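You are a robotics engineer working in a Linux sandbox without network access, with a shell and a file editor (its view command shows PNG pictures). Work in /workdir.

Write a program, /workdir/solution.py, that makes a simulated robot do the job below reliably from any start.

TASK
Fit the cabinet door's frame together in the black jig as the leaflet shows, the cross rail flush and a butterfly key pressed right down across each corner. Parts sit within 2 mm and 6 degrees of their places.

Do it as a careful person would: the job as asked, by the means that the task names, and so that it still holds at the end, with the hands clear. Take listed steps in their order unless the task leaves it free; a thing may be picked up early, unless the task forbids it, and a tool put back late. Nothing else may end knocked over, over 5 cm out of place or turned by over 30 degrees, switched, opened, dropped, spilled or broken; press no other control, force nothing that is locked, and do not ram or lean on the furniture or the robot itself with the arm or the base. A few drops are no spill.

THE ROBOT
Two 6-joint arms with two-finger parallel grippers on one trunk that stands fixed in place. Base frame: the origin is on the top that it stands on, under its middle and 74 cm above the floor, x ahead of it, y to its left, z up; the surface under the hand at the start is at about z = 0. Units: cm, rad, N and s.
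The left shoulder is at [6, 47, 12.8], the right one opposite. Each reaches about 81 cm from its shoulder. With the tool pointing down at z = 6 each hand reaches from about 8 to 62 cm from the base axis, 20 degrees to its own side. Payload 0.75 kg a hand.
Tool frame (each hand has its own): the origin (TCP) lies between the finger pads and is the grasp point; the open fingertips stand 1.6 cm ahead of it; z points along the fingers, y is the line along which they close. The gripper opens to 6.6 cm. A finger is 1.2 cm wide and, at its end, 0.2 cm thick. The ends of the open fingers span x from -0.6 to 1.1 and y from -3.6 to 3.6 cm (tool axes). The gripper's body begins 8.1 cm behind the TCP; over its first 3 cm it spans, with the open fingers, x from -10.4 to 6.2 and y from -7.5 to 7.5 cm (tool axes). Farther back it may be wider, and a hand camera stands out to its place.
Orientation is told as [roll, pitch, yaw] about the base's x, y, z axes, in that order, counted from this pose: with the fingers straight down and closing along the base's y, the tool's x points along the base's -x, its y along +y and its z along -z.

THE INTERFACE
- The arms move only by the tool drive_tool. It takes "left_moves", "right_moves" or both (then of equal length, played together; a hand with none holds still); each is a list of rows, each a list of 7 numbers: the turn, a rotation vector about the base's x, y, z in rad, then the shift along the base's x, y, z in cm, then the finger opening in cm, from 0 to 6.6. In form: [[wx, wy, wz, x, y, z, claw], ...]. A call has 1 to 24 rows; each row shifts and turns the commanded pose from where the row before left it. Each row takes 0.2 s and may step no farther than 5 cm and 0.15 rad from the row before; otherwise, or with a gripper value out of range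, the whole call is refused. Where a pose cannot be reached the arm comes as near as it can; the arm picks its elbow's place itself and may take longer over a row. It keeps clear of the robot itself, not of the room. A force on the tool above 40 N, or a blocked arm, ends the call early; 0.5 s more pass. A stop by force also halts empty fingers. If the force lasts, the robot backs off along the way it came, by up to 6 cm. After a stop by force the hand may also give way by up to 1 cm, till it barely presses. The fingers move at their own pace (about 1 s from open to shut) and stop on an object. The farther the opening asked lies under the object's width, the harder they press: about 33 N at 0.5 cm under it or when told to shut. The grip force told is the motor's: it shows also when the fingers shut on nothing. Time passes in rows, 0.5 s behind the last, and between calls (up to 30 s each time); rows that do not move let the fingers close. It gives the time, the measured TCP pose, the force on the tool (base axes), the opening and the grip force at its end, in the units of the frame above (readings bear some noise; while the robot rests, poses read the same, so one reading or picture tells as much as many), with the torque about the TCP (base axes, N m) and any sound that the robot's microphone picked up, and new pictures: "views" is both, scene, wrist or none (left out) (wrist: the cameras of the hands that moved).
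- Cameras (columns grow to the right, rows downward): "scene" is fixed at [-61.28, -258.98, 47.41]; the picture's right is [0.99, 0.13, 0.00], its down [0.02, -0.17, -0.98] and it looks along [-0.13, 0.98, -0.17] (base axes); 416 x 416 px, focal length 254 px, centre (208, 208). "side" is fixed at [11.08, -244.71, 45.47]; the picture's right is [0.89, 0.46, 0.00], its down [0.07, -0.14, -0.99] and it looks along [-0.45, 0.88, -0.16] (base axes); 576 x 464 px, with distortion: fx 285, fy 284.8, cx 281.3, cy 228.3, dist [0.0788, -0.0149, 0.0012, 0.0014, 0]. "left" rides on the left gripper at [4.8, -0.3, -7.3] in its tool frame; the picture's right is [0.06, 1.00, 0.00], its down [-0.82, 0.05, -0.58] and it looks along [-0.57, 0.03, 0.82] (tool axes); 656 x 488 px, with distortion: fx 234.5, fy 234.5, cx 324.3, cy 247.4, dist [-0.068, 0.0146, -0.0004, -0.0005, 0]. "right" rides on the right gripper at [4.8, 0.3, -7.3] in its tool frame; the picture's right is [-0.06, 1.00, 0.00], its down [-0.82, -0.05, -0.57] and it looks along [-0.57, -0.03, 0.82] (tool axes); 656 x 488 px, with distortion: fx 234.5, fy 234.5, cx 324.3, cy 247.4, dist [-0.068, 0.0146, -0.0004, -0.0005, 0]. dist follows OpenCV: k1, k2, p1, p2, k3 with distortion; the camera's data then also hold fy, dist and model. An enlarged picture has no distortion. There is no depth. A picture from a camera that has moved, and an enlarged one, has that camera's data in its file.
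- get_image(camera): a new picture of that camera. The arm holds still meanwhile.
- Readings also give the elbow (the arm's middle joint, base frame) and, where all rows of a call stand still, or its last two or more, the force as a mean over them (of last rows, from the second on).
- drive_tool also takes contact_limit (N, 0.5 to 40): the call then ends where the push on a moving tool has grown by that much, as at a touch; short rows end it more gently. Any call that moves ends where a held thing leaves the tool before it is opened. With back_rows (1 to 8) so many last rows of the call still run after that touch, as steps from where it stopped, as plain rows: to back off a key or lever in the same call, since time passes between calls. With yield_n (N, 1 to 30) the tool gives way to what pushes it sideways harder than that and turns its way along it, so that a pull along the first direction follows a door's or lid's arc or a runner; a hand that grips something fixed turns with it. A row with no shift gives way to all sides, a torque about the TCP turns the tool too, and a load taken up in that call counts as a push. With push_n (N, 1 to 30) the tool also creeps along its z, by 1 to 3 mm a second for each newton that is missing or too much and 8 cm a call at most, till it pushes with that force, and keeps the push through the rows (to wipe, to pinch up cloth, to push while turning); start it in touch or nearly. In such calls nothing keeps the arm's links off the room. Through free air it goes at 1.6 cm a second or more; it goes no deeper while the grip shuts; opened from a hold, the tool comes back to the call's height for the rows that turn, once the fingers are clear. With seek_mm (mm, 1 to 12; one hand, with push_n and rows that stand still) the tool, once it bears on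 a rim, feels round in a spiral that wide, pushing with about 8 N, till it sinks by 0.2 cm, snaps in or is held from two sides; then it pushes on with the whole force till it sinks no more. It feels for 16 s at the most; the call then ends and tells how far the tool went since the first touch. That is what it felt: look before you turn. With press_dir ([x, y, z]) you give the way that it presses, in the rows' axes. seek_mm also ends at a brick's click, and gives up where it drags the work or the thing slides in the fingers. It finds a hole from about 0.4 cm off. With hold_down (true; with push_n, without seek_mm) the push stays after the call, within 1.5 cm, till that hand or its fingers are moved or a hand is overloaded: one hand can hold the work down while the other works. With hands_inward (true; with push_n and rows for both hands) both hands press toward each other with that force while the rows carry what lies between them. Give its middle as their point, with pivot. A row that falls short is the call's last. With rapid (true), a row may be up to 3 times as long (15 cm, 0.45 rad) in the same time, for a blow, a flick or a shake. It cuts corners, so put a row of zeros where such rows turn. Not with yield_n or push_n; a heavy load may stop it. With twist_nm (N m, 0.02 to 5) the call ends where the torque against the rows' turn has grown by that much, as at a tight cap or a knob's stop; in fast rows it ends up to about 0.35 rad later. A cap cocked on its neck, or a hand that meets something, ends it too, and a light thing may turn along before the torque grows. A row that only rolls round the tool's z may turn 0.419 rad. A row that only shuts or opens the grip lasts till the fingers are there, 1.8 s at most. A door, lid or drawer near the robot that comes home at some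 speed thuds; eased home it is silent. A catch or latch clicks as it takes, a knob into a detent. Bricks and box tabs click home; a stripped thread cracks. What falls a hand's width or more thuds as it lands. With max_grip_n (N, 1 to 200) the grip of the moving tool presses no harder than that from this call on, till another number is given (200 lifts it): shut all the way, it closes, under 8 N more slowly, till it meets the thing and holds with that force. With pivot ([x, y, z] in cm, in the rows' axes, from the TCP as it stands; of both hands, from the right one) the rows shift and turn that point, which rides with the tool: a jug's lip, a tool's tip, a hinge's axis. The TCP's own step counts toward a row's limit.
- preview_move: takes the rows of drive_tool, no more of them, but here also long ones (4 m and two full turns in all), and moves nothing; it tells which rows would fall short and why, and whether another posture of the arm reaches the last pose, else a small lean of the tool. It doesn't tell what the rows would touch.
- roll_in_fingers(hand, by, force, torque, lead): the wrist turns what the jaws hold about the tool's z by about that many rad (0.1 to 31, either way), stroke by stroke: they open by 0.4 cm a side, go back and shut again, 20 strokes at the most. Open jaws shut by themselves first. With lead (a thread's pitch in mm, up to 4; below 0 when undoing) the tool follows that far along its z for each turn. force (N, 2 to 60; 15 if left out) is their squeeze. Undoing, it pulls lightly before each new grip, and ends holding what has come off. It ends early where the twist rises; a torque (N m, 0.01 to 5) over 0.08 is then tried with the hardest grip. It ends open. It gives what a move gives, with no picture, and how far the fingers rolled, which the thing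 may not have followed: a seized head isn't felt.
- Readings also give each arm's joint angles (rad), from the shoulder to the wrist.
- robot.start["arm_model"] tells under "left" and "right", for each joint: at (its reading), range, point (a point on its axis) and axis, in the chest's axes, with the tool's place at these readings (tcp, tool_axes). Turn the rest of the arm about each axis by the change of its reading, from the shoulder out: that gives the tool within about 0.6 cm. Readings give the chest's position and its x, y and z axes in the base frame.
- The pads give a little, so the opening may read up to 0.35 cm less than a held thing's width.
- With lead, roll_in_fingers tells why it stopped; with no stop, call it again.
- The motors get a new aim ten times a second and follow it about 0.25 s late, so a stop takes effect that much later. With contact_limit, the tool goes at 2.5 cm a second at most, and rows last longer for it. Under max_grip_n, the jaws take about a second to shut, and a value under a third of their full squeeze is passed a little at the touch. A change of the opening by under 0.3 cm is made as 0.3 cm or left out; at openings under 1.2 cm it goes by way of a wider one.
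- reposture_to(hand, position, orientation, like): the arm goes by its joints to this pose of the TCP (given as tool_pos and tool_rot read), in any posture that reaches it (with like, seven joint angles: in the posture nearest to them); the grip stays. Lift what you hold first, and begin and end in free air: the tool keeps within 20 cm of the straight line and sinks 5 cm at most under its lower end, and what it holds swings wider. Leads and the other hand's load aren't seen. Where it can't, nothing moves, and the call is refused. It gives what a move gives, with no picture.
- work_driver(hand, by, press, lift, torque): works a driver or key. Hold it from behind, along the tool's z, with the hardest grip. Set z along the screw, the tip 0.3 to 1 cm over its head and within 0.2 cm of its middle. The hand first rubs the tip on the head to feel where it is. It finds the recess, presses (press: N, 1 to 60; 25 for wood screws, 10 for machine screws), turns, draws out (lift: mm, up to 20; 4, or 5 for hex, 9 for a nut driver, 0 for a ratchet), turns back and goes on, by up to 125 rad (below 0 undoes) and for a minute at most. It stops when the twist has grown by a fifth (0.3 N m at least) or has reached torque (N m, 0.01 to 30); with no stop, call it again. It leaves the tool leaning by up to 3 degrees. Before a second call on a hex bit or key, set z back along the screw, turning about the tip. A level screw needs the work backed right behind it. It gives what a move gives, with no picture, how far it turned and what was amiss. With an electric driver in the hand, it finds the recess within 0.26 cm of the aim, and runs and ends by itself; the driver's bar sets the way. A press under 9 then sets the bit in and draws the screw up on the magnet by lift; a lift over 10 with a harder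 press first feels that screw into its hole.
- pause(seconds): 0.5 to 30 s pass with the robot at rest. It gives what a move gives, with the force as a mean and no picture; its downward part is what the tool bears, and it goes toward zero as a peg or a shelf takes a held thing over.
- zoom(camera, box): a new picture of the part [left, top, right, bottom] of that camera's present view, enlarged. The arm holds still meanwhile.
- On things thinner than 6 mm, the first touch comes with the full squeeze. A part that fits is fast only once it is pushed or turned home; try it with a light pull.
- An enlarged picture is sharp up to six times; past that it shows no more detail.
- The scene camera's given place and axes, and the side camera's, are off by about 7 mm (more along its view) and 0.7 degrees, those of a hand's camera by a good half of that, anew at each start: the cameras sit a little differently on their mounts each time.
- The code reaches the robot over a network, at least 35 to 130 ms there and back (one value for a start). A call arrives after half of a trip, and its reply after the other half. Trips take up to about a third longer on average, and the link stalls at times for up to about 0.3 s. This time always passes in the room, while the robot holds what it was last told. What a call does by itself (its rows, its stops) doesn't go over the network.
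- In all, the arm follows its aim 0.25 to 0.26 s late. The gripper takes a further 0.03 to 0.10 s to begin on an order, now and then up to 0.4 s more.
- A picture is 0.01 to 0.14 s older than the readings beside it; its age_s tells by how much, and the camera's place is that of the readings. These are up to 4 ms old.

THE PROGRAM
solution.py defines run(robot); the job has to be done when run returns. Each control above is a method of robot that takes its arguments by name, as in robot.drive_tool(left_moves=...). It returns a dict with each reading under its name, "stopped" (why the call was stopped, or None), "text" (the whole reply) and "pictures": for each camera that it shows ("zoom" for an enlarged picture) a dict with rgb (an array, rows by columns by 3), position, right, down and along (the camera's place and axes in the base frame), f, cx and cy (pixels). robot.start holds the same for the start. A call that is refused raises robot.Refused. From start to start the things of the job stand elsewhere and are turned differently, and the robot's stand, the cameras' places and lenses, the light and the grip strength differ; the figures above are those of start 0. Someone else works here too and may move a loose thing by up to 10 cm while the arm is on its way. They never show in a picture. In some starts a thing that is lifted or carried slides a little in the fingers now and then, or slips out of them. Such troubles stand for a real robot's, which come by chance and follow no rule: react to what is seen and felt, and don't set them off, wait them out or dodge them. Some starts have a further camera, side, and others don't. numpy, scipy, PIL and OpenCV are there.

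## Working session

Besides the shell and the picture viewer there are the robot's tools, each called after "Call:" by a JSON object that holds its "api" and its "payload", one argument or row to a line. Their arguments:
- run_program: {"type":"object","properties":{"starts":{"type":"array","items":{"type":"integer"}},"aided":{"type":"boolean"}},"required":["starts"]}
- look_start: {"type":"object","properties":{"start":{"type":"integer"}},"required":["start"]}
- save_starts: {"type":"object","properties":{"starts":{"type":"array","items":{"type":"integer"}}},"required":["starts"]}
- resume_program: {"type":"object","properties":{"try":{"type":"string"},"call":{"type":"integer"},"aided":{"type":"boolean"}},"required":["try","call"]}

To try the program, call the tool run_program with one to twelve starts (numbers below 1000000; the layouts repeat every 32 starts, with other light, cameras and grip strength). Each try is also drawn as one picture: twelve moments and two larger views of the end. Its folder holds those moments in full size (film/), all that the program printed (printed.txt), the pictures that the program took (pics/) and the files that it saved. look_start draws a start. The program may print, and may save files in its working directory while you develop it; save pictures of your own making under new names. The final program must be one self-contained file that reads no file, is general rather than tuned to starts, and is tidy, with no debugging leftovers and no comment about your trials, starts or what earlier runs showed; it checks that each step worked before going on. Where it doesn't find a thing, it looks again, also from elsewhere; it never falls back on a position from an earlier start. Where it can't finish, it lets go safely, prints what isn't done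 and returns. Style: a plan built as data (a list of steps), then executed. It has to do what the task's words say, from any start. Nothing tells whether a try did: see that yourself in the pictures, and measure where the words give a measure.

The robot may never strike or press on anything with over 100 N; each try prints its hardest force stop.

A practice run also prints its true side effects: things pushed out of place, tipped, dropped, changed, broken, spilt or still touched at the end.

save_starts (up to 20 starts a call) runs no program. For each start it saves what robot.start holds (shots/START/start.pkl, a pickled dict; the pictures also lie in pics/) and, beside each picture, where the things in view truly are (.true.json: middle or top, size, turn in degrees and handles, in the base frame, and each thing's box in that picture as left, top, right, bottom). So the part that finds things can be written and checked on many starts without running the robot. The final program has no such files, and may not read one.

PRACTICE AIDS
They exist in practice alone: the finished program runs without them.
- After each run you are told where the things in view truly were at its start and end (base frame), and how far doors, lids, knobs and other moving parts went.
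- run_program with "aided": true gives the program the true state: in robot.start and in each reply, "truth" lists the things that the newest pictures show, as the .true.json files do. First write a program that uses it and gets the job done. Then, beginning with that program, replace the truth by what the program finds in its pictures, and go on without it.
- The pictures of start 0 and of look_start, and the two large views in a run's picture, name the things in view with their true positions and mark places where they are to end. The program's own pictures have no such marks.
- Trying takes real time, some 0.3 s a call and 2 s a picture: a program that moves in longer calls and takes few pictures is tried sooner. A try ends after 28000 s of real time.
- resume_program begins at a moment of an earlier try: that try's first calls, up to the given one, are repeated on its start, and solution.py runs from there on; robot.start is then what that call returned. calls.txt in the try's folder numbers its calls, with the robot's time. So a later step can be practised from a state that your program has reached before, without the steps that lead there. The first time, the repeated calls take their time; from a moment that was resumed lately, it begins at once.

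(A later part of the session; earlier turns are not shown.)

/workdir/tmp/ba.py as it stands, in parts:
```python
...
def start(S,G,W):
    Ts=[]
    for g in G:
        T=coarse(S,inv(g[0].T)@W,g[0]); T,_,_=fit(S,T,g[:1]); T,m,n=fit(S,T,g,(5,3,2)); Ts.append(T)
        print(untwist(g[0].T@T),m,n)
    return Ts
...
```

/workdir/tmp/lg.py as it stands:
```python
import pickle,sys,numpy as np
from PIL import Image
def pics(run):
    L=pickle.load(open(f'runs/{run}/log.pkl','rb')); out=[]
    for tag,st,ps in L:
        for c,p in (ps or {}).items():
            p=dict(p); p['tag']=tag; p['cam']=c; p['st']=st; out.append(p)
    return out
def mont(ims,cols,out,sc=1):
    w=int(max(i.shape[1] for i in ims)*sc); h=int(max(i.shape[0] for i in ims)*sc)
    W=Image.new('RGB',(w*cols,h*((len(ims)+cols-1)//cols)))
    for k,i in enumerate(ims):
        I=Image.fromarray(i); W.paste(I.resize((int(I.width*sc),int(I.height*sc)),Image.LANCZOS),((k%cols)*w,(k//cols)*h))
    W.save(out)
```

```bash
cd /workdir; cat tmp/ba.py; cat tmp/ba2.py; cat solution.py | tail -60
```

```text
import sys; sys.path[:0]=['tmp','dev']
from lg import *; from geo0 import *
from scipy.optimize import least_squares
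np.set_printoptions(precision=3,suppress=True,linewidth=150)
P=pics('005_start0')
def groups(tag,off=0.):
    G=[]
    for p in P:
        if p['tag']!=tag: continue
        if p['cam']!='zoom': G.append([])
        G[-1].append(Pic(p,off))
    return G
def jig(q):
    S=Solid(q['r'])
    for a in (-1,1):
        for b in (-1,1):
            ax,ay,w,lx,ly=(q[k] for k in 'ax ay w lx ly'.split())
            S.add(np.array([[ax,ay],[ax-lx,ay],[ax-lx,ay+w],[ax+w,ay+w],[ax+w,ay-ly],[ax,ay-ly]])*[a,b],0,q['h'])
            sx,sy,s=q['sx'],q['sy'],q['s']
            S.add(np.array([[sx,sy],[sx-s,sy],[sx-s,sy-s],[sx,sy-s]])*[a,b],0,q['h2'])
    return S.done()
def rail(q):
    S=Solid(q['r']); L,W,H,d=q['L']/2,q['W']/2,q['H'],q['d']
    def end(sg):
        c=np.array([L-W+q['sh']*.7071,q['sh']*.7071*q['o']]); m=np.array([1,q['o']])*.7071; n=np.array([-1,q['o']])*.7071
        pts=[[L,W*q['o']],c+m*q['kw']/2,c+m*q['ke']/2+n*q['kl'],c-m*q['ke']/2+n*q['kl'],c-m*q['kw']/2,[L-2*W,-W*q['o']]]
        return np.array(pts)*[sg,1]
    o=q['o']; mid=[]
    if 'dw' in q: mid=[[q['dw']/2,-W*o],[q['de']/2,(-W+q['dl'])*o],[-q['de']/2,(-W+q['dl'])*o],[-q['dw']/2,-W*o]]
    top=np.array([*end(1),*mid,*end(-1)[::-1]])
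    S.add(top,H-d,H,bottom=False)
    S.add(top[[0,5,-6,-1]],0,H-d,top=False)
    lips=[(1,4),(-5,-2)]+([(6,9)] if mid else [])
    for i,j in lips:
        dd=unit(top[j]-top[i]); n=np.array([dd[1],-dd[0],0]); n*=np.sign(n[:2]@top[i])
        S.E.append(([*top[i],H-d],[*top[j],H-d],n,UP))
    return S.done()
def key(q):
    l,e,w=q['L']/2,q['e']/2,q['w']/2
    return Solid(q['r']).add([[l,e],[0,w],[-l,e],[-l,-e],[0,-w],[l,-e]],0,q['H']).done()
def cross(q):
    l,b,W,w,e=q['L']/2,q['b']/2,q['W']/2,q['w']/2,q['e']/2
    h=np.array([[l,e],[b,w],[b,W],[-b,W],[-b,w],[-l,e]])
    S=Solid(q['r']).add([*h,*-h],q['H']-q['d'],q['H'],bottom=False)
    S.add([[b,W],[-b,W],[-b,-W],[b,-W]],0,q['H']-q['d'],top=False)
    for sg in(1,-1):
        n0=len(S.E); S.add(np.array([[b,w],[l,e],[l,-e],[b,-w]])*sg,q['H']-q['d'],q['H'],top=False,posts=False)
    return S.done()
def bundle(mk,q,free,G,Ts,its=4):
    q=dict(q)
    for it in range(its):
        S=mk(q); M=[]
        for gi,(g,T) in enumerate(zip(G,Ts)):
            for p in g:
                e,t,Pp,uv,n=samples(S,T,p)
                if not len(e): continue
                R=max(2,[3,2,1.5,1.2,1.2,1,1][it]*(p.f/234)**.8)
                off,gg=search(p,uv,n,R); k=gg>.04
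                M.append((gi,p,e[k],t[k],uv[k]+n[k]*off[k,None],n[k]))
        def res(v):
            S=mk({**q,**dict(zip(free,v))}); TT=[T@twist(v[len(free)+6*i:][:6]) for i,T in enumerate(Ts)]
            return np.concatenate([((p.px(apply(TT[gi],S.points(e,t,inv(Ts[gi])[:3,3])[0]))-u)*n).sum(1) for gi,p,e,t,u,n in M])
        s=least_squares(res,np.r_[[q[k] for k in free],np.zeros(6*len(Ts))],loss='cauchy',f_scale=.5,x_scale='jac',max_nfev=15)
        q.update(zip(free,s.x)); Ts=[T@twist(s.x[len(free)+6*i:][:6]) for i,T in enumerate(Ts)]
    print({k:round(float(v),3) for k,v in q.items()},'med',np.median(abs(s.fun)),len(s.fun))
    return q,Ts
def start(S,G,W):
    Ts=[]
    for g in G:
        T=coarse(S,inv(g[0].T)@W,g[0]); T,_,_=fit(S,T,g[:1]); T,m,n=fit(S,T,g,(5,3,2)); Ts.append(T)
        print(untwist(g[0].T@T),m,n)
    return Ts
if __name__=='__main__':
    G=groups('jig',float(sys.argv[1]))
    q=dict(r=.04,ax=9.55,ay=13.05,w=1.6,lx=4.2,ly=4.2,h=1.,sx=5.45,sy=8.95,s=2.3,h2=.8)
    Ts=start(jig(q),G,flat(35.5,-5,.03,1.2))
    q,Ts=bundle(jig,q,'r ax w lx ly h sx sy s h2'.split(),G,Ts,6)
    for g,T in zip(G,Ts): print(untwist(g[0].T@T))
    S=jig(q); mont([draw(g[0],S,T) for g,T in zip(G,Ts)]+[draw(G[0][2],S,Ts[0]),draw(G[1][4],S,Ts[1])],3,'tmp/a.png')
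from ba import *
ims=[]
G=groups('side',.5)
q=dict(r=.03,L=19,W=4,H=1.8,d=1.,sh=0,o=1,kw=1.1,ke=1.9,kl=1.55)
Ts=start(rail(q),G,flat(28,-26,np.radians(-5)))
q,Ts=bundle(rail,q,'r W H d sh kw ke kl'.split(),G,Ts,7)
ims+=[draw(G[0][1],rail(q),Ts[0]),draw(G[1][1],rail(q),Ts[1])]
G=groups('rail',.5)
q=dict(r=.03,L=26,W=4,H=1.8,d=.9,sh=0,o=-1,kw=1.1,ke=1.9,kl=1.55,dw=1.8,de=2.8,dl=2.)
Ts=start(rail(q),G,flat(34.6,17.5,np.radians(-5))@flat(0,0,np.pi))
q,Ts=bundle(rail,q,'r W H d sh kw ke kl dw de dl'.split(),G,Ts,7)
ims+=[draw(G[1][2],rail(q),Ts[1])]
G=groups('key',.5)
q=dict(r=.04,L=3,e=1.8,w=.9,H=2)
Ts=start(key(q),G,flat(25.3,-38.2,np.radians(110)))
q,Ts=bundle(key,q,'r e w H'.split(),G,Ts,7)
ims+=[draw(G[1][1],key(q),Ts[1])]
G=groups('cross',.5); G=[G[0],G[1],G[3]]
q=dict(r=.04,L=14.9,b=10.9,W=2.6,w=1.6,e=2.6,H=1.8,d=.9)
Ts=start(cross(q),G,flat(28.7,37.5,np.radians(178)))
q,Ts=bundle(cross,q,'r b W w e H d'.split(),G,Ts,7)
ims+=[draw(G[1][1],cross(q),Ts[1]),draw(G[2][1],cross(q),Ts[2])]
mont(ims,3,'tmp/a.png')
        rows=[[*(w/n),*(d/n),s.grip[h]]]*n
        while rows:
            r=s.drive(h,rows[:24],'go',**kw); rows=rows[24:]
        print('go',h,np.round(p,2),'->',s.last[h+'_tool_pos'],s.last[h+'_tool_rot'],r['stopped'],s.last[h+'_contact_force'])
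        return r
    def img(s,h,tag=''): return s.upd(s.r.get_image(camera=h),tag)['pictures'][h]
    def zoom(s,h,box,tag=''): return s.upd(s.r.zoom(camera=h,box=[int(b) for b in box]),tag)['pictures']['zoom']
    def zoom_on(s,h,pic,P,half,tag=''):
        d=np.array(P)-pic['position']; z=d@pic['along']; u=pic['f']*(d@pic['right'])/z+pic['cx']; v=pic['f']*(d@pic['down'])/z+pic['cy']
        r=pic['f']*half/z
        return s.zoom(h,[max(0,u-r*1.33),max(0,v-r),min(656,u+r*1.33),min(488,v+r)],tag)
    def save(s): pickle.dump(s.log,open('log.pkl','wb'))
def down(yaw,lean=0.,roll=0.): return rot([0,0,yaw])@rot([0,lean,0])@rot([roll,0,0])@R0
def solve(K,G):
    d=G[:3,3]-K.P[0]; az=np.arctan2(d[1],d[0]); sg=K.A[0][2]
    yaw=np.arctan2(-G[0,1],G[1,1]); j=(az-yaw)*sg; j=(j+np.pi)%(2*np.pi)-np.pi
    q=K.ik(G,np.array([az*sg,.3,1.5,0,1.3,j]))
    ok=abs(K.fk(q)[0]-G).max()<1e-3 and (q>K.lim[:,0]+.05).all() and (q<K.lim[:,1]-.05).all() and q[2]>.55
    return q if ok else None
def rows_of(K,qs,grip):
    rows=[]
    for a,b in zip(qs,qs[1:]):
        n=1
        while True:
            T=[K.fk(a+(b-a)*t)[0] for t in np.linspace(0,1,n+1)]
            r=np.array([[*rotvec(B[:3,:3]@A[:3,:3].T),*(B[:3,3]-A[:3,3]),grip] for A,B in zip(T,T[1:])])
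            if np.linalg.norm(r[:,:3],axis=1).max()<.14 and np.linalg.norm(r[:,3:6],axis=1).max()<4: break
            n+=1
        rows+=list(r)
    return rows
def jgo(x,K,qs,tag='jgo',still=1):
    h=K.h; rows=rows_of(K,qs,x.grip[h])+[[0]*6+[x.grip[h]]]*still
    while rows:
        r=x.drive(h,rows[:24],tag); rows=rows[24:]
        if r['stopped']: print('STOP',r['stopped'])
def qnow(x,K): return K.ik(read(x.last,K.h),joints(x.last,K.h))
def run(robot):
    np.set_printoptions(linewidth=170,formatter={'float':lambda x:f'{x:6.1f}'})
    x=X(robot); KK={h:Kin(robot.start,h) for h in('left','right')}
    L,K=KK['left'],KK['right']; h='right'
    jgo(x,L,[qnow(x,L),solve(L,frame(down(0),[25,25,22]))])
    q=solve(K,frame(down(0,-.1),[33,-8,7])); jgo(x,K,[qnow(x,K),q]); q0=qnow(x,K); T0=read(x.last,h)
    def rep(s):
        T=read(x.last,h); print(s.ljust(9),(qnow(x,K)-q0)*1000,'mm',(T[:3,3]-T0[:3,3])*10,'F',np.array(x.last[h+'_contact_force']),np.array(x.last[h+'_torque'])*10,x.last['time'])
    for i in range(4): x.upd(robot.pause(seconds=1)); rep('pause')
    for i in range(4): x.drive(h,[[0]*6+[6.6]]*2); rep('zero')
    a=np.array([1,1,1,1,1,1.])
    jgo(x,K,[q]+[q+a*s*.001 for s in (30,-26,22,-18,14,-10,6,-3,0)]); rep('dither')
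    for i in range(3): x.upd(robot.pause(seconds=1)); rep('pause')
    for i in range(4): x.drive(h,[[0]*6+[6.6]]*2); rep('zero')
    for k in range(4):
        jgo(x,K,[q]+[q+a*s*.001 for s in (30,-26,22,-18,14,-10,6,-3,0)]); rep('dither')
    for k in range(3):
        jgo(x,K,[q]+[q+a*.001*s*(-1)**i for i,s in enumerate(np.linspace(22,0,22))]); rep('dither2')
    for sg in (1,-1):
      for i in range(14):
        jgo(x,K,[q,q+a*.003*sg],still=0); q=q+a*.003*sg; rep('step%+d'%(3*sg))
    for i in range(10):
        x.drive(h,[[0,0,0,0,0,-.05,6.6]]*4); rep('down2')
    x.save()
```

View /workdir/start0/pics/000_left.png

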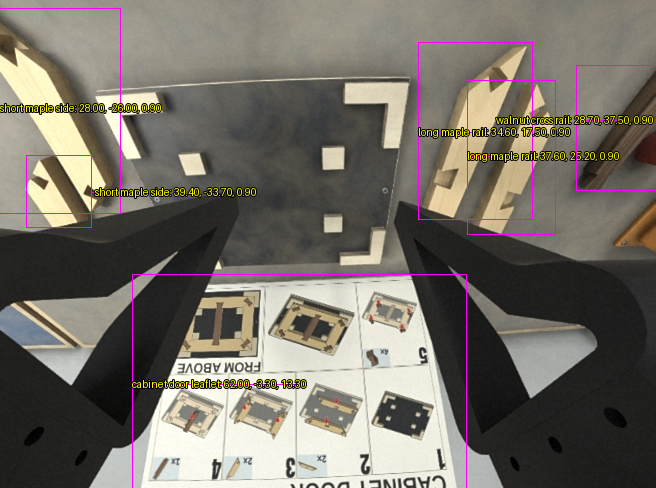

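```bash
cd /workdir; cat tmp/sum.py; cat shots/0/pics/*left.true.json | head -60; python -c "
import pickle;s=pickle.load(open('shots/0/start.pkl','rb'));print(s.keys());import pprint;pprint.pprint(s['arm_model']['right']);print({k:v for k,v in s['pictures']['left'].items() if k!='rgb'})"; cat runs/008_start0/calls.txt | head -8; tail -30 runs/008_start0/printed.txt
```

```text
import json,pickle,glob,numpy as np
from PIL import Image
for s in range(32):
    d=pickle.load(open(f'shots/{s}/start.pkl','rb'))
    th={}
    for f in glob.glob(f'shots/{s}/pics/*.true.json'):
        for t in json.load(open(f))['things']:
            th[(t['name'],tuple(t['centre']))]=t
    print(s,list(d['pictures']),'L',d['left_tool_pos'],'R',d['right_tool_pos'])
    for k in sorted(th):
        t=th[k]; print('    ',t['name'],t['centre'],t['size'],t['yaw'],t['tilt'])
for g in range(4):
    W=Image.new('RGB',(4*492,4*366))
    for i in range(8):
        s=g*8+i
        d=pickle.load(open(f'shots/{s}/start.pkl','rb'))
        for j,c in enumerate(['left','right']):
            im=Image.fromarray(d['pictures'][c]['rgb'][::-1,::-1]).resize((492,366))
            W.paste(im,(((i%2)*2+j)*492,(i//2)*366))
    W.save(f'tmp/m{g}.png')
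{"time_s": 0.0, "things": [{"name": "long maple rail", "centre": [34.6, 17.5, 0.9], "size": [25.8, 4.0, 1.8], "yaw": 175.0, "tilt": 0, "foot_top_z": [0.0, 1.8], "box": [418, 42, 532, 219]}, {"name": "long maple rail", "centre": [37.6, 25.2, 0.9], "size": [25.8, 4.0, 1.8], "yaw": 1.0, "tilt": 0, "foot_top_z": [0.0, 1.8], "box": [467, 80, 555, 234]}, {"name": "short maple side", "centre": [28.0, -26.0, 0.9], "size": [18.8, 4.0, 1.8], "yaw": -5.0, "tilt": 0, "foot_top_z": [0.0, 1.8], "box": [-19, 8, 120, 213]}, {"name": "short maple side", "centre": [39.4, -33.7, 0.9], "size": [18.8, 4.0, 1.8], "yaw": 172.0, "tilt": 0, "foot_top_z": [0.0, 1.8], "box": [26, 155, 91, 227]}, {"name": "walnut cross rail", "centre": [28.7, 37.5, 0.9], "size": [14.9, 2.6, 1.8], "yaw": 178.0, "tilt": 0, "foot_top_z": [0.0, 1.8], "box": [576, 65, 661, 190]}, {"name": "walnut butterfly key", "centre": [25.3, -38.2, 1.0], "size": [3.0, 1.7, 2.0], "yaw": 110.0, "tilt": 0, "foot_top_z": [0.0, 2.0]}, {"name": "walnut butterfly key", "centre": [22.2, -44.6, 1.0], "size": [3.0, 1.7, 2.0], "yaw": 51.0, "tilt": 0, "foot_top_z": [0.0, 2.0]}, {"name": "walnut butterfly key", "centre": [35.6, -47.4, 1.0], "size": [3.0, 1.7, 2.0], "yaw": 120.0, "tilt": 0, "foot_top_z": [0.0, 2.0]}, {"name": "walnut butterfly key", "centre": [43.2, -39.6, 1.0], "size": [3.0, 1.7, 2.0], "yaw": 5.0, "tilt": 0, "foot_top_z": [0.0, 2.0]}, {"name": "cabinet door leaflet", "centre": [62.0, -3.3, 13.3], "size": [42.0, 19.3, 26.5], "yaw": -89.0, "tilt": 0, "foot_top_z": [0.0, 26.5], "box": [132, 274, 466, 497]}]}dict_keys(['stopped', 'text', 'time', 'left_tool_pos', 'left_tool_rot', 'left_contact_force', 'left_torque', 'left_grip_width', 'left_gripper_force', 'left_joint angles', 'left_elbow', 'right_tool_pos', 'right_tool_rot', 'right_contact_force',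 'right_torque', 'right_grip_width', 'right_gripper_force', 'right_joint angles', 'right_elbow', 'chest position', 'chest axes', 'pictures', 'arm_model'])
{'at': [0.67317, -0.02478, 0.0, 1.64026, 0.00017, 1.54531, 0.66706],
 'axis': [[0.0, 0.0, 1.0],
          [-0.6235, 0.7818, 0.0],
          [0.0, 0.0, 0.0],
          [-0.6235, 0.7818, 0.0],
          [0.7811, 0.6229, -0.0446],
          [-0.6235, 0.7818, 0.0002],
          [-0.0152, -0.0118, -0.9998]],
 'point': [[6.0, -47.0, -4.8],
           [6.0, -47.0, 0.0],
           [6.0, -47.0, 0.0],
           [10.07, -43.75, 30.14],
           [25.69, -31.3, 29.25],
           [33.5, -25.07, 28.8],
           [33.34, -25.19, 18.33]],
 'range': [[-3.05433, 3.05433],
           [-1.81514, 1.22173],
           [0.0, 0.0],
           [0.03491, 3.10669],
           [-3.05433, 3.05433],
           [-1.8326, 2.19911],
           [-3.05433, 3.05433]],
 'slides': [False, False, False, False, False, False, False],
 'tcp': [33.21, -25.3, 8.83],
 'tool_axes': [[-0.9999, -0.0053, 0.0144],
               [-0.0055, 0.9999, -0.0117],
               [-0.0144, -0.0118, -0.9998]]}
{'position': array([23.99,  1.54, 28.65]), 'right': array([-0.0527,  0.9984,  0.0204]), 'down': array([0.8232, 0.0318, 0.5668]), 'along': array([ 0.5652,  0.0467, -0.8236]), 'f': 234.5, 'cx': 324.3, 'cy': 247.4, 'fy': 234.5, 'dist': array([-0.068 ,  0.0146, -0.0004, -0.0005,  0.    ]), 'model': 'radial', 'age_s': 0.103}
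1 2.2 s drive_tool
2 4.3 s drive_tool
3 5.9 s pause
4 7.4 s pause
5 9.0 s pause
6 10.5 s pause
7 11.5 s drive_tool
8 12.4 s drive_tool
step+3    [  24.9   28.2    8.9   15.8   23.4   27.2] mm [ -16.9   -0.2  -15.8] F [   1.7    2.1    2.6] [  -0.1   -0.1    1.5] 65.8
step+3    [  28.0   30.3    9.7   18.7   24.9   36.1] mm [ -18.9    0.2  -17.0] F [   1.9    0.0    3.0] [   0.0   -0.8    1.6] 66.5
step+3    [  29.8   37.9   10.2   25.5   34.2   35.1] mm [ -22.0   -1.0  -20.6] F [  -0.2   -2.6    2.1] [   0.4   -1.1    0.5] 67.3
step+3    [  32.9   37.5   15.8   30.2   31.5   36.4] mm [ -24.6   -0.9  -22.0] F [   0.4   -0.1    1.7] [   0.5   -1.1    0.9] 68.0
step+3    [  36.7   41.6   15.1   30.2   38.5   38.0] mm [ -26.8   -1.3  -23.6] F [   0.7   -0.2    2.3] [   0.3   -0.6    1.9] 68.8
step+3    [  38.4   45.0   18.1   32.2   42.5   45.9] mm [ -28.8   -2.5  -25.9] F [   0.6   -2.1    1.5] [   0.8   -1.1    1.4] 69.6
step-3    [  40.1   45.2   21.9   33.7   38.3   47.2] mm [ -29.9   -2.3  -27.0] F [   2.2    4.4    1.8] [  -1.0    0.0   -0.2] 70.3
step-3    [  40.3   45.9   21.1   32.7   37.9   47.8] mm [ -29.7   -2.1  -27.1] F [  -1.5   -1.4   -0.5] [   0.7    0.5   -0.2] 71.1
step-3    [  39.0   45.8   21.0   28.3   30.0   43.7] mm [ -27.7   -1.4  -27.1] F [   0.4    2.1   -0.3] [  -1.0    0.7   -1.3] 71.8
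step-3    [  35.5   45.7   20.8   26.2   29.1   41.2] mm [ -25.9   -2.2  -27.0] F [  -2.0   -0.7   -1.9] [  -0.6    1.0   -1.4] 72.6
step-3    [  33.7   45.1   18.1   17.0   28.8   41.2] mm [ -23.2   -2.6  -25.9] F [  -1.8   -1.6   -2.7] [  -0.5    1.1    0.0] 73.5
step-3    [  30.8   45.1   13.5   17.4   26.7   40.2] mm [ -21.2   -1.6  -24.7] F [  -1.9   -2.0   -3.9] [   0.9   -0.8   -1.3] 74.2
step-3    [  28.7   46.3    7.3   13.6   24.7   34.5] mm [ -18.6   -0.5  -23.6] F [  -1.1    0.1   -3.4] [  -0.5    1.3   -1.7] 75.0
step-3    [  26.4   45.4    3.4   10.1   22.9   32.6] mm [ -16.3    0.1  -22.1] F [  -1.3   -0.8   -4.6] [   1.1    0.2   -1.4] 75.8
step-3    [  21.0   41.4    1.2    9.8   17.1   29.3] mm [ -13.1    0.6  -19.7] F [   0.6    3.9   -3.8] [  -0.1    0.1   -1.5] 76.5
step-3    [  18.3   40.8   -0.3    7.4   16.2   21.5] mm [ -11.3    0.3  -19.0] F [  -0.9   -0.1   -4.7] [   1.1    0.5   -1.7] 77.3
step-3    [  15.8   37.2   -3.1    2.4    4.8   22.1] mm [  -7.8    2.2  -16.5] F [   2.3    5.3   -2.8] [  -0.5    1.2   -1.2] 78.0
step-3    [  10.9   30.8   -4.3    1.8    3.5   18.9] mm [  -5.2    1.8  -13.2] F [   1.5    4.1   -3.3] [  -0.7    1.4   -1.4] 78.8
step-3    [   8.2   31.3   -7.8   -1.3    3.2   14.4] mm [  -3.1    1.8  -12.4] F [   1.6    2.6   -3.6] [  -0.4    1.4   -1.2] 79.7
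step-3    [   4.5   30.9  -12.6   -3.7    4.4   12.4] mm [  -0.6    1.7  -10.8] F [  -1.2   -1.4   -4.4] [   1.4    0.1   -1.3] 80.4
down2     [   4.4   30.0  -12.9   -3.3    1.1   12.1] mm [  -0.2    2.4  -10.3] F [   0.9    1.8   -2.4] [  -0.8    1.2   -1.1] 81.8
down2     [   3.8   29.7  -13.8   -3.5   -1.3   11.4] mm [   0.5    2.9   -9.9] F [   0.6    0.3   -3.0] [  -0.9    1.0   -1.5] 83.1
down2     [   4.3   29.5  -12.9   -6.0  -15.9   14.2] mm [   2.0    5.1   -9.9] F [   3.0    7.1   -0.3] [  -0.3    1.4   -0.4] 84.5
down2     [   4.5   29.3  -12.5   -6.8  -18.9   13.7] mm [   2.3    5.5   -9.9] F [   1.9    3.6    0.1] [  -0.8    1.3   -0.5] 85.8
down2     [   4.0   28.2   -9.5   -6.1  -24.0   12.2] mm [   2.4    5.6  -10.2] F [   3.2    5.1    1.3] [  -0.9    1.1   -0.2] 87.2
down2     [   4.1   28.2   -8.0   -6.9  -28.4   11.7] mm [   2.7    5.9  -10.6] F [   2.1    3.7    1.6] [  -0.8    1.6    0.0] 88.6
down2     [   3.8   28.6   -4.3   -6.0  -34.2   11.4] mm [   2.6    5.9  -11.8] F [   2.1    3.3    1.4] [  -0.7    1.2    0.2] 89.9
down2     [   3.1   29.8   -1.9   -6.6  -39.1   12.3] mm [   3.0    5.8  -13.0] F [   2.0    2.0    2.7] [  -0.6    1.1    0.0] 91.3
down2     [   3.5   31.9   -1.8   -5.6  -43.0   12.4] mm [   3.0    6.5  -14.0] F [  -1.1    0.3    2.9] [  -1.3    1.0    0.2] 92.7
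down2     [   3.5   31.9    5.7   -7.8  -51.6   12.1] mm [   2.9    5.8  -16.0] F [   0.6    1.2    3.8] [  -0.7    1.1    0.6] 94.0
```

```bash
cd /workdir; head -36 runs/008_start0/printed.txt; python tmp/sum.py > tmp/layouts.txt; python - <<'E'
import scipy, cv2, numpy, sys
print(scipy.__version__, cv2.__version__, numpy.__version__, sys.version)
E
cat tmp/fg.py
```

```text
pause     [   0.6    0.1   -0.4   -1.9   -0.7    1.3] mm [   0.2    0.2    0.1] F [  -5.1   -8.5    0.1] [  -0.6    1.3    0.8] 5.9
pause     [   0.5    0.4   -1.3   -1.3   -1.0    1.0] mm [   0.3    0.5    0.2] F [  -4.1   -7.2    0.6] [  -0.8    1.5    0.8] 7.4
pause     [   0.4    1.0   -3.0   -1.3    0.1    0.7] mm [   0.5    0.7    0.4] F [  -3.8   -6.5    0.0] [  -0.7    1.2    0.4] 9.0
pause     [   0.6    0.9   -2.7   -2.0   -2.8    1.3] mm [   0.8    1.1    0.4] F [  -1.9   -4.8    1.6] [  -0.2    1.0    0.9] 10.5
zero      [   0.7    1.2   -3.1   -2.0   -2.6    1.4] mm [   0.8    1.2    0.4] F [  -2.1   -4.3    0.3] [  -0.7    1.0    1.3] 11.5
zero      [   0.9    1.0   -2.8   -2.0   -2.7    1.6] mm [   0.7    1.2    0.4] F [  -2.4   -3.5    1.1] [  -0.3    1.1    1.2] 12.4
zero      [   0.7    1.2   -3.1   -2.0   -2.6    1.4] mm [   0.8    1.2    0.4] F [  -1.7   -3.4    1.1] [  -0.3    0.5    0.8] 13.4
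zero      [   0.8    1.5   -3.6   -2.0   -2.5    1.5] mm [   0.8    1.3    0.4] F [  -1.0   -3.5    0.6] [  -0.2    0.4    0.6] 14.4
dither    [   1.8   16.8  -16.8   -6.2   -4.0    7.4] mm [   2.9    4.1   -2.9] F [   3.3    7.2    0.8] [  -0.7    1.1   -0.5] 17.5
pause     [   1.6   16.4  -15.8   -6.3   -4.6    7.2] mm [   2.9    3.9   -3.0] F [   3.5    6.8    0.0] [  -0.3    0.9   -0.4] 19.1
pause     [   1.7   16.1  -14.9   -6.3   -5.2    7.4] mm [   2.8    3.8   -3.1] F [   3.7    5.9    0.8] [  -0.9    0.8   -0.4] 20.6
pause     [   1.4   15.5  -14.0   -6.3   -5.6    7.2] mm [   2.8    3.6   -3.1] F [   3.4    5.5    0.4] [  -0.9    0.9   -0.2] 22.2
zero      [   0.9   14.7  -13.3   -6.3   -5.5    6.6] mm [   2.9    3.3   -2.9] F [   2.8    5.0    0.4] [  -0.2    0.9   -0.1] 23.1
zero      [   1.1   14.5  -13.0   -6.3   -5.6    6.8] mm [   2.8    3.3   -2.9] F [   2.8    4.8   -0.1] [  -0.8    1.2    0.1] 24.1
zero      [   1.0   14.2  -12.6   -6.3   -5.7    6.7] mm [   2.8    3.2   -2.9] F [   3.0    4.0    0.1] [  -0.5    1.3   -0.2] 25.0
zero      [   0.9   14.0  -12.1   -6.3   -5.9    6.6] mm [   2.8    3.1   -2.9] F [   2.4    4.3   -0.7] [  -0.2    1.2   -0.2] 26.0
dither    [  -0.9   16.6  -12.6   -5.9   -6.9    4.9] mm [   3.5    2.8   -4.0] F [   0.0    0.8   -1.2] [   1.5    0.2    0.4] 29.2
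dither    [   2.4   19.9  -13.1   -6.4   -6.9   10.6] mm [   2.3    3.6   -5.4] F [   0.7    2.6   -0.3] [  -1.0    0.5   -1.0] 32.3
dither    [   0.5   21.5  -18.8   -8.7   -7.1    6.3] mm [   4.3    4.3   -4.5] F [   2.8    4.2   -0.2] [   1.1    0.0    0.8] 35.5
dither    [   4.2   22.0  -17.8  -11.1   -4.8   11.2] mm [   2.8    4.4   -5.0] F [   5.5    8.5    0.3] [  -1.1    1.0    0.5] 38.7
dither2   [  -1.4   16.3  -15.0   -2.7   -1.1    6.9] mm [   3.0    2.6   -3.3] F [   1.7    3.1    0.9] [  -0.8    1.1   -0.3] 45.4
dither2   [   2.5   17.0  -10.9   -5.8   -1.2   10.4] mm [   1.3    2.3   -4.7] F [  -1.5   -2.1   -1.1] [  -0.6    0.9   -0.4] 52.2
dither2   [   0.6   18.3  -15.1   -7.4   -5.7    6.9] mm [   3.4    3.4   -4.1] F [   1.1    3.6   -1.6] [   0.4    0.5    0.1] 59.0
step+3    [   0.9   17.2  -13.8   -3.4   -2.1    7.6] mm [   2.1    3.0   -4.0] F [   1.6    2.6    0.2] [  -0.5   -0.8    0.2] 59.7
step+3    [   2.1   16.5  -11.7   -1.8   -0.1    8.1] mm [   0.9    2.6   -4.3] F [   1.2    0.4    0.6] [   0.7   -0.1    1.5] 60.5
step+3    [   6.5   17.5  -12.6   -2.0    8.1   12.6] mm [  -1.5    2.5   -4.6] F [  -0.9   -3.2    1.5] [   0.6   -0.1    1.1] 61.2
step+3    [   8.2   17.0  -11.3    2.6   10.2   14.5] mm [  -3.3    2.7   -4.8] F [   0.7    0.7    3.1] [   0.6   -1.0    1.4] 62.0
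step+3    [  12.5   18.5   -5.1    4.5   12.9   14.4] mm [  -6.6    1.8   -7.3] F [  -0.2   -0.5    2.2] [   0.4   -0.9    1.3] 62.7
step+3    [  13.8   20.8   -3.5    8.3   15.3   22.4] mm [  -8.3    1.5   -8.9] F [   1.5    1.1    3.8] [  -1.4   -0.2    1.6] 63.5
step+3    [  18.8   22.2    3.7   12.3   16.1   24.2] mm [ -12.2    1.0  -11.6] F [  -0.4   -1.0    2.0] [   0.9   -0.3    1.3] 64.3
step+3    [  20.0   25.0    7.3   14.7   16.0   26.7] mm [ -13.7    0.4  -13.9] F [   1.6    2.0    2.1] [  -0.1   -0.4    0.7] 65.0
step+3    [  24.9   28.2    8.9   15.8   23.4   27.2] mm [ -16.9   -0.2  -15.8] F [   1.7    2.1    2.6] [  -0.1   -0.1    1.5] 65.8
step+3    [  28.0   30.3    9.7   18.7   24.9   36.1] mm [ -18.9    0.2  -17.0] F [   1.9    0.0    3.0] [   0.0   -0.8    1.6] 66.5
step+3    [  29.8   37.9   10.2   25.5   34.2   35.1] mm [ -22.0   -1.0  -20.6] F [  -0.2   -2.6    2.1] [   0.4   -1.1    0.5] 67.3
step+3    [  32.9   37.5   15.8   30.2   31.5   36.4] mm [ -24.6   -0.9  -22.0] F [   0.4   -0.1    1.7] [   0.5   -1.1    0.9] 68.0
step+3    [  36.7   41.6   15.1   30.2   38.5   38.0] mm [ -26.8   -1.3  -23.6] F [   0.7   -0.2    2.3] [   0.3   -0.6    1.9] 68.8
1.16.1 4.12.0 2.3.5 3.13.15 (main, Aug  5 2026, 12:25:43) [GCC 15.3.0]
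import sys; sys.path[:0]=['tmp','dev']
from lg import *; from kin0 import *
np.set_printoptions(precision=2,suppress=True)
P=[p for p in pics('006_start0') if p['tag']=='fing']
X=twist(np.array([4.872,0.281,-7.303,-0.47,-0.497,1.573]))@twist(np.array([-0.007,0.112,-0.841,0.,-0.006,-0.003]))
def back(p,uv,y):
    g=Pic(p,.5); r=cv2.undistortPoints(np.array([[uv]],float),np.array([[g.f,0,g.c[0]],[0,g.f,g.c[1]],[0,0,1]]),g.k)[0,0]
    d=X[:3,:3]@np.r_[r,1]; return X[:3,3]+d*(y-X[1,3])/d[1]
for uv in[(110,211),(125,269),(56,488)]: print(back(P[17],uv,-3.3))
for uv in[(551,186),(543,244),(645,488)]: print(back(P[17],uv,3.3))
for uv in[(252,208),(256,227),(199,410),(188,422),(110,272),(83,315),(92,350)]: print(uv,back(P[16],uv,-3.3))
for uv in[(401,200),(398,219),(470,408),(555,257),(577,295),(572,335),(503,458)]: print(uv,back(P[16],uv,3.3))
```

```bash
cd /workdir; python - <<'E'
import json,pickle,glob,numpy as np
for s in range(32):
    d=pickle.load(open(f'shots/{s}/start.pkl','rb'))
    th={}
    for f in glob.glob(f'shots/{s}/pics/*.true.json'):
        for t in json.load(open(f))['things']:
            th[(t['name'],tuple(t['centre']))]=t
    ab={'long maple rail':'R','short maple side':'S','walnut cross rail':'C','walnut butterfly key':'k','cabinet door leaflet':'LF'}
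    print(s,'L',np.round(d['left_tool_pos']).astype(int),'R',np.round(d['right_tool_pos']).astype(int),' '.join('%s(%.0f,%.0f,%.0f)'%(ab.get(k[0],k[0][:12]),*k[1][:2],th[k]['yaw']) for k in sorted(th)))
E
```

```text
0 L [29  2 21] R [ 33 -25  22] LF(62,-3,-89) R(35,18,175) R(38,25,1) S(28,-26,-5) S(39,-34,172) k(22,-45,51) k(25,-38,110) k(36,-47,120) k(43,-40,5) C(29,38,178)
1 L [33 12 21] R [ 35 -23  22] LF(56,-6,-91) R(34,28,-6) R(40,20,-1) new sanding (26,48,-90) S(24,-20,0) S(28,-29,-171) k(14,-28,-71) k(32,-37,-12) k(43,-36,79) k(50,-34,-1) C(40,38,-26)
2 L [29  0 21] R [ 28 -41  24] LF(62,-27,-87) R(21,5,-162) R(27,-6,0) new sanding (31,24,-90) S(13,-67,167) S(16,-28,-121) k(16,-55,68) k(33,-54,80) k(45,-46,-95) k(52,-70,-156) C(45,13,149) worn sanding(38,41,-90)
3 L [34 10 21] R [ 36 -22  22] LF(57,-2,-92) R(32,22,0) R(39,28,1) new sanding (26,48,-90) S(19,-30,179) S(31,-23,-1) k(29,-37,-18) k(33,-31,115) k(47,-30,-129) C(33,43,77)
4 L [35  4 21] R [ 30 -19  30] LF(61,-13,-87) R(28,28,0) R(34,16,4) new sanding (31,44,-90) S(17,-20,-94) S(33,-28,-17) k(21,-35,-101) k(25,-43,-107) k(45,-42,140) k(46,-35,-7) C(48,38,158)
5 L [35  3 21] R [ 34 -24  22] LF(62,-5,-90) R(21,25,179) R(36,17,0) new sanding (31,44,-90) S(26,-26,14) S(44,-45,-177) k(20,-52,92) k(31,-44,27) k(42,-26,105) k(54,-36,-143) C(32,33,159)
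6 L [29  1 21] R [ 30 -38  25] LF(62,-15,-90) R(36,13,0) R(36,6,-6) new sanding (31,34,-90) S(13,-18,55) S(41,-54,75) k(27,-41,9) k(32,-49,-171) k(44,-36,108) k(50,-40,-163) C(47,21,-2)
7 L [29  4 27] R [ 32 -27  24] LF(61,-5,-90) R(25,28,170) R(29,20,-1) S(18,-23,87) S(59,-40,-95) k(19,-46,51) k(24,-38,96) k(36,-30,161) k(36,-36,139) C(50,35,-171)
8 L [34  8 21] R [ 30 -19  26] LF(57,-2,-92) R(28,21,3) R(38,30,4) new sanding (26,48,-90) S(26,-20,176) S(33,-31,155) k(18,-33,142) k(20,-45,-156) k(48,-34,151) k(51,-30,-96) C(27,43,179)
9 L [35  6 21] R [ 40 -27  22] LF(57,-4,-89) R(24,22,-3) R(32,30,0) S(8,-18,24) S(34,-43,-16) k(31,-21,-119) k(42,-24,163) k(43,-31,-7) C(8,30,12)
10 L [28  7 27] R [ 31 -17  28] LF(61,0,-92) R(35,20,-5) R(50,28,2) S(25,-26,128) S(51,-36,-55) k(24,-48,-16) k(31,-39,-128) k(47,-23,-60) C(50,43,138)
11 L [35  6 21] R [ 34 -24  22] LF(62,-4,-90) R(31,14,-2) R(35,22,-3) new sanding (31,44,-90) S(10,-27,137) S(40,-26,10) k(28,-36,-71) k(35,-37,55) k(40,-35,46) k(60,-35,44) C(44,37,113)
12 L [35  6 21] R [ 31 -28  30] LF(52,1,-88) R(18,20,-1) R(19,26,-1) S(21,-21,-6) S(46,-32,-69) k(22,-38,92) k(30,-47,-82) C(31,39,23)
13 L [34  9 21] R [ 32 -16  21] LF(57,0,-90) R(28,22,-176) R(36,32,-12) new sanding (26,48,-90) S(27,-28,179) S(32,-41,42) k(20,-35,98) k(25,-20,98) k(31,-23,-2) k(52,-28,132) C(38,44,19)
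14 L [34  9 21] R [ 29 -21  31] LF(62,-6,-88) R(29,24,179) R(37,18,0) new sanding (31,44,-90) S(17,-20,-63) S(29,-30,-83) k(22,-39,35) k(39,-32,-53) k(62,-34,62) C(29,35,156)
15 L [34 10 21] R [ 36 -22  22] LF(57,0,-90) R(27,32,1) R(30,23,1) new sanding (26,48,-90) S(32,-22,6) S(37,-32,-179) k(28,-40,142) k(30,-46,-102) C(39,43,148)
16 L [34 11 21] R [ 37 -19  22] LF(56,-5,-92) R(27,27,2) R(30,20,0) new sanding (26,48,-90) S(3,-28,-23) S(14,-7,-83) k(37,-41,-162) k(37,-25,-66) k(42,-33,-44) C(27,41,-171)
17 L [35  6 21] R [ 43 -32  22] LF(62,-3,-89) R(34,16,-1) R(36,26,-10) new sanding (31,44,-90) S(37,-33,2) S(38,-26,-2) k(20,-45,-15) k(33,-40,38) k(50,-35,-57) C(42,40,98)
18 L [33 12 21] R [ 37 -20  21] LF(62,-0,-89) R(34,21,8) R(35,31,0) new sanding (31,48,-90) S(13,-8,96) S(30,-22,162) k(30,-40,-109) k(55,-26,-23) C(35,41,12)
19 L [35  4 21] R [ 38 -38  25] LF(62,-10,-90) R(36,10,-9) R(53,21,179) new sanding (31,38,-90) S(16,-23,101) S(40,-33,-33) k(9,-30,179) k(24,-42,-91) k(34,-57,129) k(53,-38,7) C(26,28,3)
20 L [40 47 29] R [ 32 -50  30] blue scrap t(34,74,-90) clamping was(38,51,-90) R(30,8,4) R(38,17,-1) new sanding (31,34,-90) sanding mach(62,72,-90) S(23,-62,-159) S(23,-38,136) spindle knob(38,51,-90) k(25,-50,-115) k(46,-44,102) k(47,-49,27) k(52,-53,-114) C(45,26,22) worn sanding(38,51,-90)
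21 L [34 10 21] R [ 40 -26  22] LF(57,0,-90) R(28,21,-6) R(32,30,0) new sanding (26,48,-90) S(30,-28,-169) S(52,-34,69) k(33,-38,-100) k(44,-34,177) C(23,38,-155)
22 L [29  0 21] R [ 32 -27  30] LF(51,-4,-89) R(17,16,8) R(26,24,-2) S(6,-22,133) S(26,-50,179) k(25,-36,-121) k(27,-28,-128) k(33,-29,-9) k(42,-37,11) C(39,36,146)
23 L [35  3 21] R [ 37 -32  25] LF(57,2,-89) R(31,21,-1) R(32,30,0) S(20,-27,45) S(52,-33,88) k(28,-42,-41) k(38,-40,18) k(41,-28,-59) C(34,45,-107)
24 L [34  8 21] R [ 35 -23  22] LF(62,1,-91) R(26,22,7) R(45,31,169) new sanding (31,48,-90) S(26,-22,-172) S(58,-38,62) k(23,-31,-88) k(26,-47,36) k(30,-31,84) k(47,-32,-116) C(44,41,-167)
25 L [34  9 21] R [ 35 -22  24] LF(62,-1,-92) R(35,25,-1) R(36,18,3) new sanding (31,44,-90) S(14,-28,155) S(43,-44,-92) k(26,-41,168) k(30,-36,-59) k(36,-32,167) k(53,-33,47) C(38,36,-3)
26 L [33 13 21] R [ 36 -20  22] LF(57,-4,-90) R(32,20,-7) R(36,29,3) new sanding (26,48,-90) S(23,-26,-24) S(34,-46,-162) k(36,-32,-69) k(41,-26,28) k(48,-30,94) C(41,40,-71)
27 L [34 11 24] R [ 31 -16  28] LF(61,-2,-89) R(25,19,2) R(30,28,1) new sanding (31,48,-90) S(16,3,-82) S(21,-18,-19) k(25,-28,-1) k(39,-33,111) C(52,37,15)
28 L [34  9 21] R [ 29 -21  29] LF(62,-2,-92) R(36,21,-10) R(38,31,-2) new sanding (31,48,-90) S(21,-20,16) S(40,-29,-179) k(11,-29,21) k(18,-36,-114) k(24,-35,176) k(38,-47,50) C(47,45,94)
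29 L [35  5 21] R [ 32 -27  30] LF(56,9,-91) R(28,22,-11) R(29,34,-1) S(27,-21,12) S(33,-31,-3) k(23,-37,-66) k(25,-44,-35) k(40,-40,53) C(38,43,28)
30 L [29  1 21] R [ 31 -28  32] LF(62,-2,-93) R(31,14,4) R(33,23,-179) S(11,-14,11) S(38,-37,-173) k(25,-39,-119) k(39,-51,75) k(57,-45,143) C(45,31,-165)
31 L [35  6 21] R [ 28 -22  30] LF(55,-7,-96) R(32,28,1) R(37,21,1) S(17,-21,0) S(30,-27,-177) k(15,-35,136) k(17,-28,7) k(30,-34,-108) k(41,-36,139) C(35,37,172)
```

```bash
cd /workdir; df -h . | tail -1; ls runs/005_start0/pics | head -12; du -sh runs/*; cat runs/005_start0/pics/$(ls runs/005_start0/pics | grep zoom | grep json | head -1); python - <<'E'
import pickle
L=pickle.load(open('runs/005_start0/log.pkl','rb'))
for t,st,p in L[:8]: print(t, repr(st['text'])[:700])
E
```

```text
/dev/vda        252G  1.9G   80G   3% /
000_left.json
000_left.png
000_right.json
000_right.png
000_scene.json
000_scene.png
000_side.json
000_side.png
005_right.json
005_right.png
006_zoom.json
006_zoom.png
19M	runs/003_start0
9.3M	runs/004_start0
89M	runs/005_start0
154M	runs/006_start0
25M	runs/007_start0
8.0M	runs/008_start0
{"position": [35.67, -6.12, 26.66], "right": [0.0536, 0.9982, -0.029], "down": [0.9252, -0.0387, 0.3776], "along": [0.3758, -0.047, -0.9255], "f": 731.6, "cx": 545.3, "cy": 748.0, "age_s": 0.119}go "time: 2.1\nleft_tool_pos: [27.9, 21.78, 18.4]\nleft_tool_rot: [0.0, 0.003, 0.002]\nleft_contact_force: [4.8, -6.1, 0.5]\nleft_torque: [0.07, 0.05, 0.13]\nleft_grip_width: 6.6\nleft_gripper_force: 0.0\nleft_joint angles: [0.853, -0.07, 0.0, 1.801, 0.003, 1.414, 0.853]\nleft_elbow: [8.51, 44.1, 43.11]\nright_tool_pos: [33.21, -25.3, 21.62]\nright_tool_rot: [-0.012, 0.014, 0.005]\nright_contact_force: [-1.6, 0.0, -0.6]\nright_torque: [0.05, 0.05, 0.04]\nright_grip_width: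 6.6\nright_gripper_force: 0.1\nright_joint angles: [0.674, -0.024, 0.0, 1.641, 0.0, 1.545, 0.667]\nright_elbow: [10.12, -43.81, 42.92]\nleft joints allow a turn about the tool's z of: [3.84, -2.094]\nchest position: [0.0, 0.01
go "time: 4.4\nleft_tool_pos: [27.86, 21.83, 18.41]\nleft_tool_rot: [-0.002, 0.002, 0.0]\nleft_contact_force: [3.6, -6.4, 1.7]\nleft_torque: [0.04, 0.04, 0.14]\nleft_grip_width: 6.6\nleft_gripper_force: 0.1\nleft_joint angles: [0.853, -0.073, 0.0, 1.805, 0.003, 1.41, 0.852]\nleft_elbow: [8.4, 44.21, 43.2]\nright_tool_pos: [38.5, -6.71, 18.65]\nright_tool_rot: [-0.021, 0.231, 0.0]\nright_contact_force: [2.3, 0.7, -0.2]\nright_torque: [-0.11, 0.01, 0.12]\nright_grip_width: 6.6\nright_gripper_force: 0.0\nright_joint angles: [0.833, 0.92, 0.0, 0.246, 0.185, 2.14, 0.916]\nright_elbow: [24.5, -26.7, 26.28]\nright hand out of reach, approached as far as the arm can: row 8 (row 8: the arm is stretched;
 "time: 5.3\nleft_tool_pos: [27.86, 21.83, 18.39]\nleft_tool_rot: [-0.002, 0.002, 0.0]\nleft_contact_force: [3.3, -6.1, 0.6]\nleft_mean force: [4.23, -6.32, 1.45]\nleft_torque: [0.03, 0.04, 0.13]\nleft_grip_width: 6.6\nleft_gripper_force: 0.1\nleft_joint angles: [0.853, -0.073, 0.0, 1.805, 0.003, 1.41, 0.852]\nleft_elbow: [8.4, 44.21, 43.2]\nright_tool_pos: [38.59, -6.57, 18.51]\nright_tool_rot: [-0.016, 0.227, 0.0]\nright_contact_force: [4.5, 4.1, -0.9]\nright_mean force: [4.09, 3.34, -1.1]\nright_torque: [-0.08, -0.01, 0.11]\nright_grip_width: 6.6\nright_gripper_force: 0.0\nright_joint angles: [0.833, 0.922, 0.0, 0.244, 0.187, 2.133, 0.916]\nright_elbow: [24.5, -26.69, 26.22]\nright joints 
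jig 'taken'
jig '3.12 times; it has an f, cx and cy of its own'
jig '2.96 times; it has an f, cx and cy of its own'
jig '4.07 times; it has an f, cx and cy of its own'
jig '3.84 times; it has an f, cx and cy of its own'
```

```bash
cd /workdir; grep -A22 "^20 " tmp/layouts.txt | head -24; grep -h -i -E "sand|scrap" tmp/layouts.txt | sort | uniq -c | sort -rn | head -20
```

```text
20 ['scene', 'right', 'left', 'side'] L [39.6, 46.91, 28.79] R [31.99, -49.65, 29.56]
     blue scrap tray [34.0, 73.5, 1.8] [13.0, 16.0, 3.5] -90.0 0
     clamping washer [38.0, 51.0, 17.0] [4.4, 4.4, 1.2] -90.0 0
     long maple rail [30.2, 7.6, 0.9] [25.8, 4.0, 1.8] 4.0 0
     long maple rail [37.5, 16.7, 0.9] [25.8, 4.0, 1.8] -1.0 0
     new sanding sleeve [31.0, 33.5, 3.8] [4.4, 4.4, 7.6] -90.0 0
     sanding machine leaflet [62.3, 72.5, 13.3] [42.0, 19.3, 26.5] -90.0 0
     short maple side [22.8, -61.6, 0.9] [18.8, 4.0, 1.8] -159.0 0
     short maple side [23.3, -38.0, 0.9] [18.8, 4.0, 1.8] 136.0 0
     spindle knob [38.0, 51.0, 18.7] [4.1, 3.6, 2.2] -90.0 0
     walnut butterfly key [24.7, -50.2, 1.0] [3.0, 1.7, 2.0] -115.0 0
     walnut butterfly key [45.9, -43.6, 1.0] [3.0, 1.7, 2.0] 102.0 0
     walnut butterfly key [46.9, -48.8, 1.0] [3.0, 1.7, 2.0] 27.0 0
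     walnut butterfly key [52.2, -52.9, 1.0] [3.0, 1.7, 2.0] -114.0 0
     walnut cross rail [45.0, 26.4, 0.9] [14.9, 2.6, 1.8] 22.0 0
     worn sanding sleeve [38.0, 51.0, 12.4] [4.4, 4.4, 7.6] -90.0 0
21 ['scene', 'right', 'left', 'side'] L [33.92, 9.78, 21.35] R [39.5, -26.0, 21.52]
     cabinet door leaflet [57.4, 0.0, 13.3] [42.0, 19.3, 26.5] -90.0 0
     long maple rail [28.1, 21.1, 0.9] [25.8, 4.0, 1.8] -6.0 0
     long maple rail [31.5, 29.5, 0.9] [25.8, 4.0, 1.8] 0.0 0
     new sanding sleeve [26.0, 48.5, 3.8] [4.4, 4.4, 7.6] -90.0 0
     short maple side [29.7, -28.4, 0.9] [18.8, 4.0, 1.8] -169.0 0
     short maple side [51.8, -34.0, 0.9] [18.8, 4.0, 1.8] 69.0 0
      8      new sanding sleeve [26.0, 48.5, 3.8] [4.4, 4.4, 7.6] -90.0 0
      6      new sanding sleeve [31.0, 43.5, 3.8] [4.4, 4.4, 7.6] -90.0 0
      4      new sanding sleeve [31.0, 48.5, 3.8] [4.4, 4.4, 7.6] -90.0 0
      2      new sanding sleeve [31.0, 33.5, 3.8] [4.4, 4.4, 7.6] -90.0 0
      1      worn sanding sleeve [38.0, 51.0, 12.4] [4.4, 4.4, 7.6] -90.0 0
      1      worn sanding sleeve [38.0, 41.0, 12.4] [4.4, 4.4, 7.6] -90.0 0
      1      sanding machine leaflet [62.3, 72.5, 13.3] [42.0, 19.3, 26.5] -90.0 0
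      1      new sanding sleeve [31.0, 38.5, 3.8] [4.4, 4.4, 7.6] -90.0 0
      1      new sanding sleeve [31.0, 23.5, 3.8] [4.4, 4.4, 7.6] -90.0 0
      1      blue scrap tray [34.0, 73.5, 1.8] [13.0, 16.0, 3.5] -90.0 0
```

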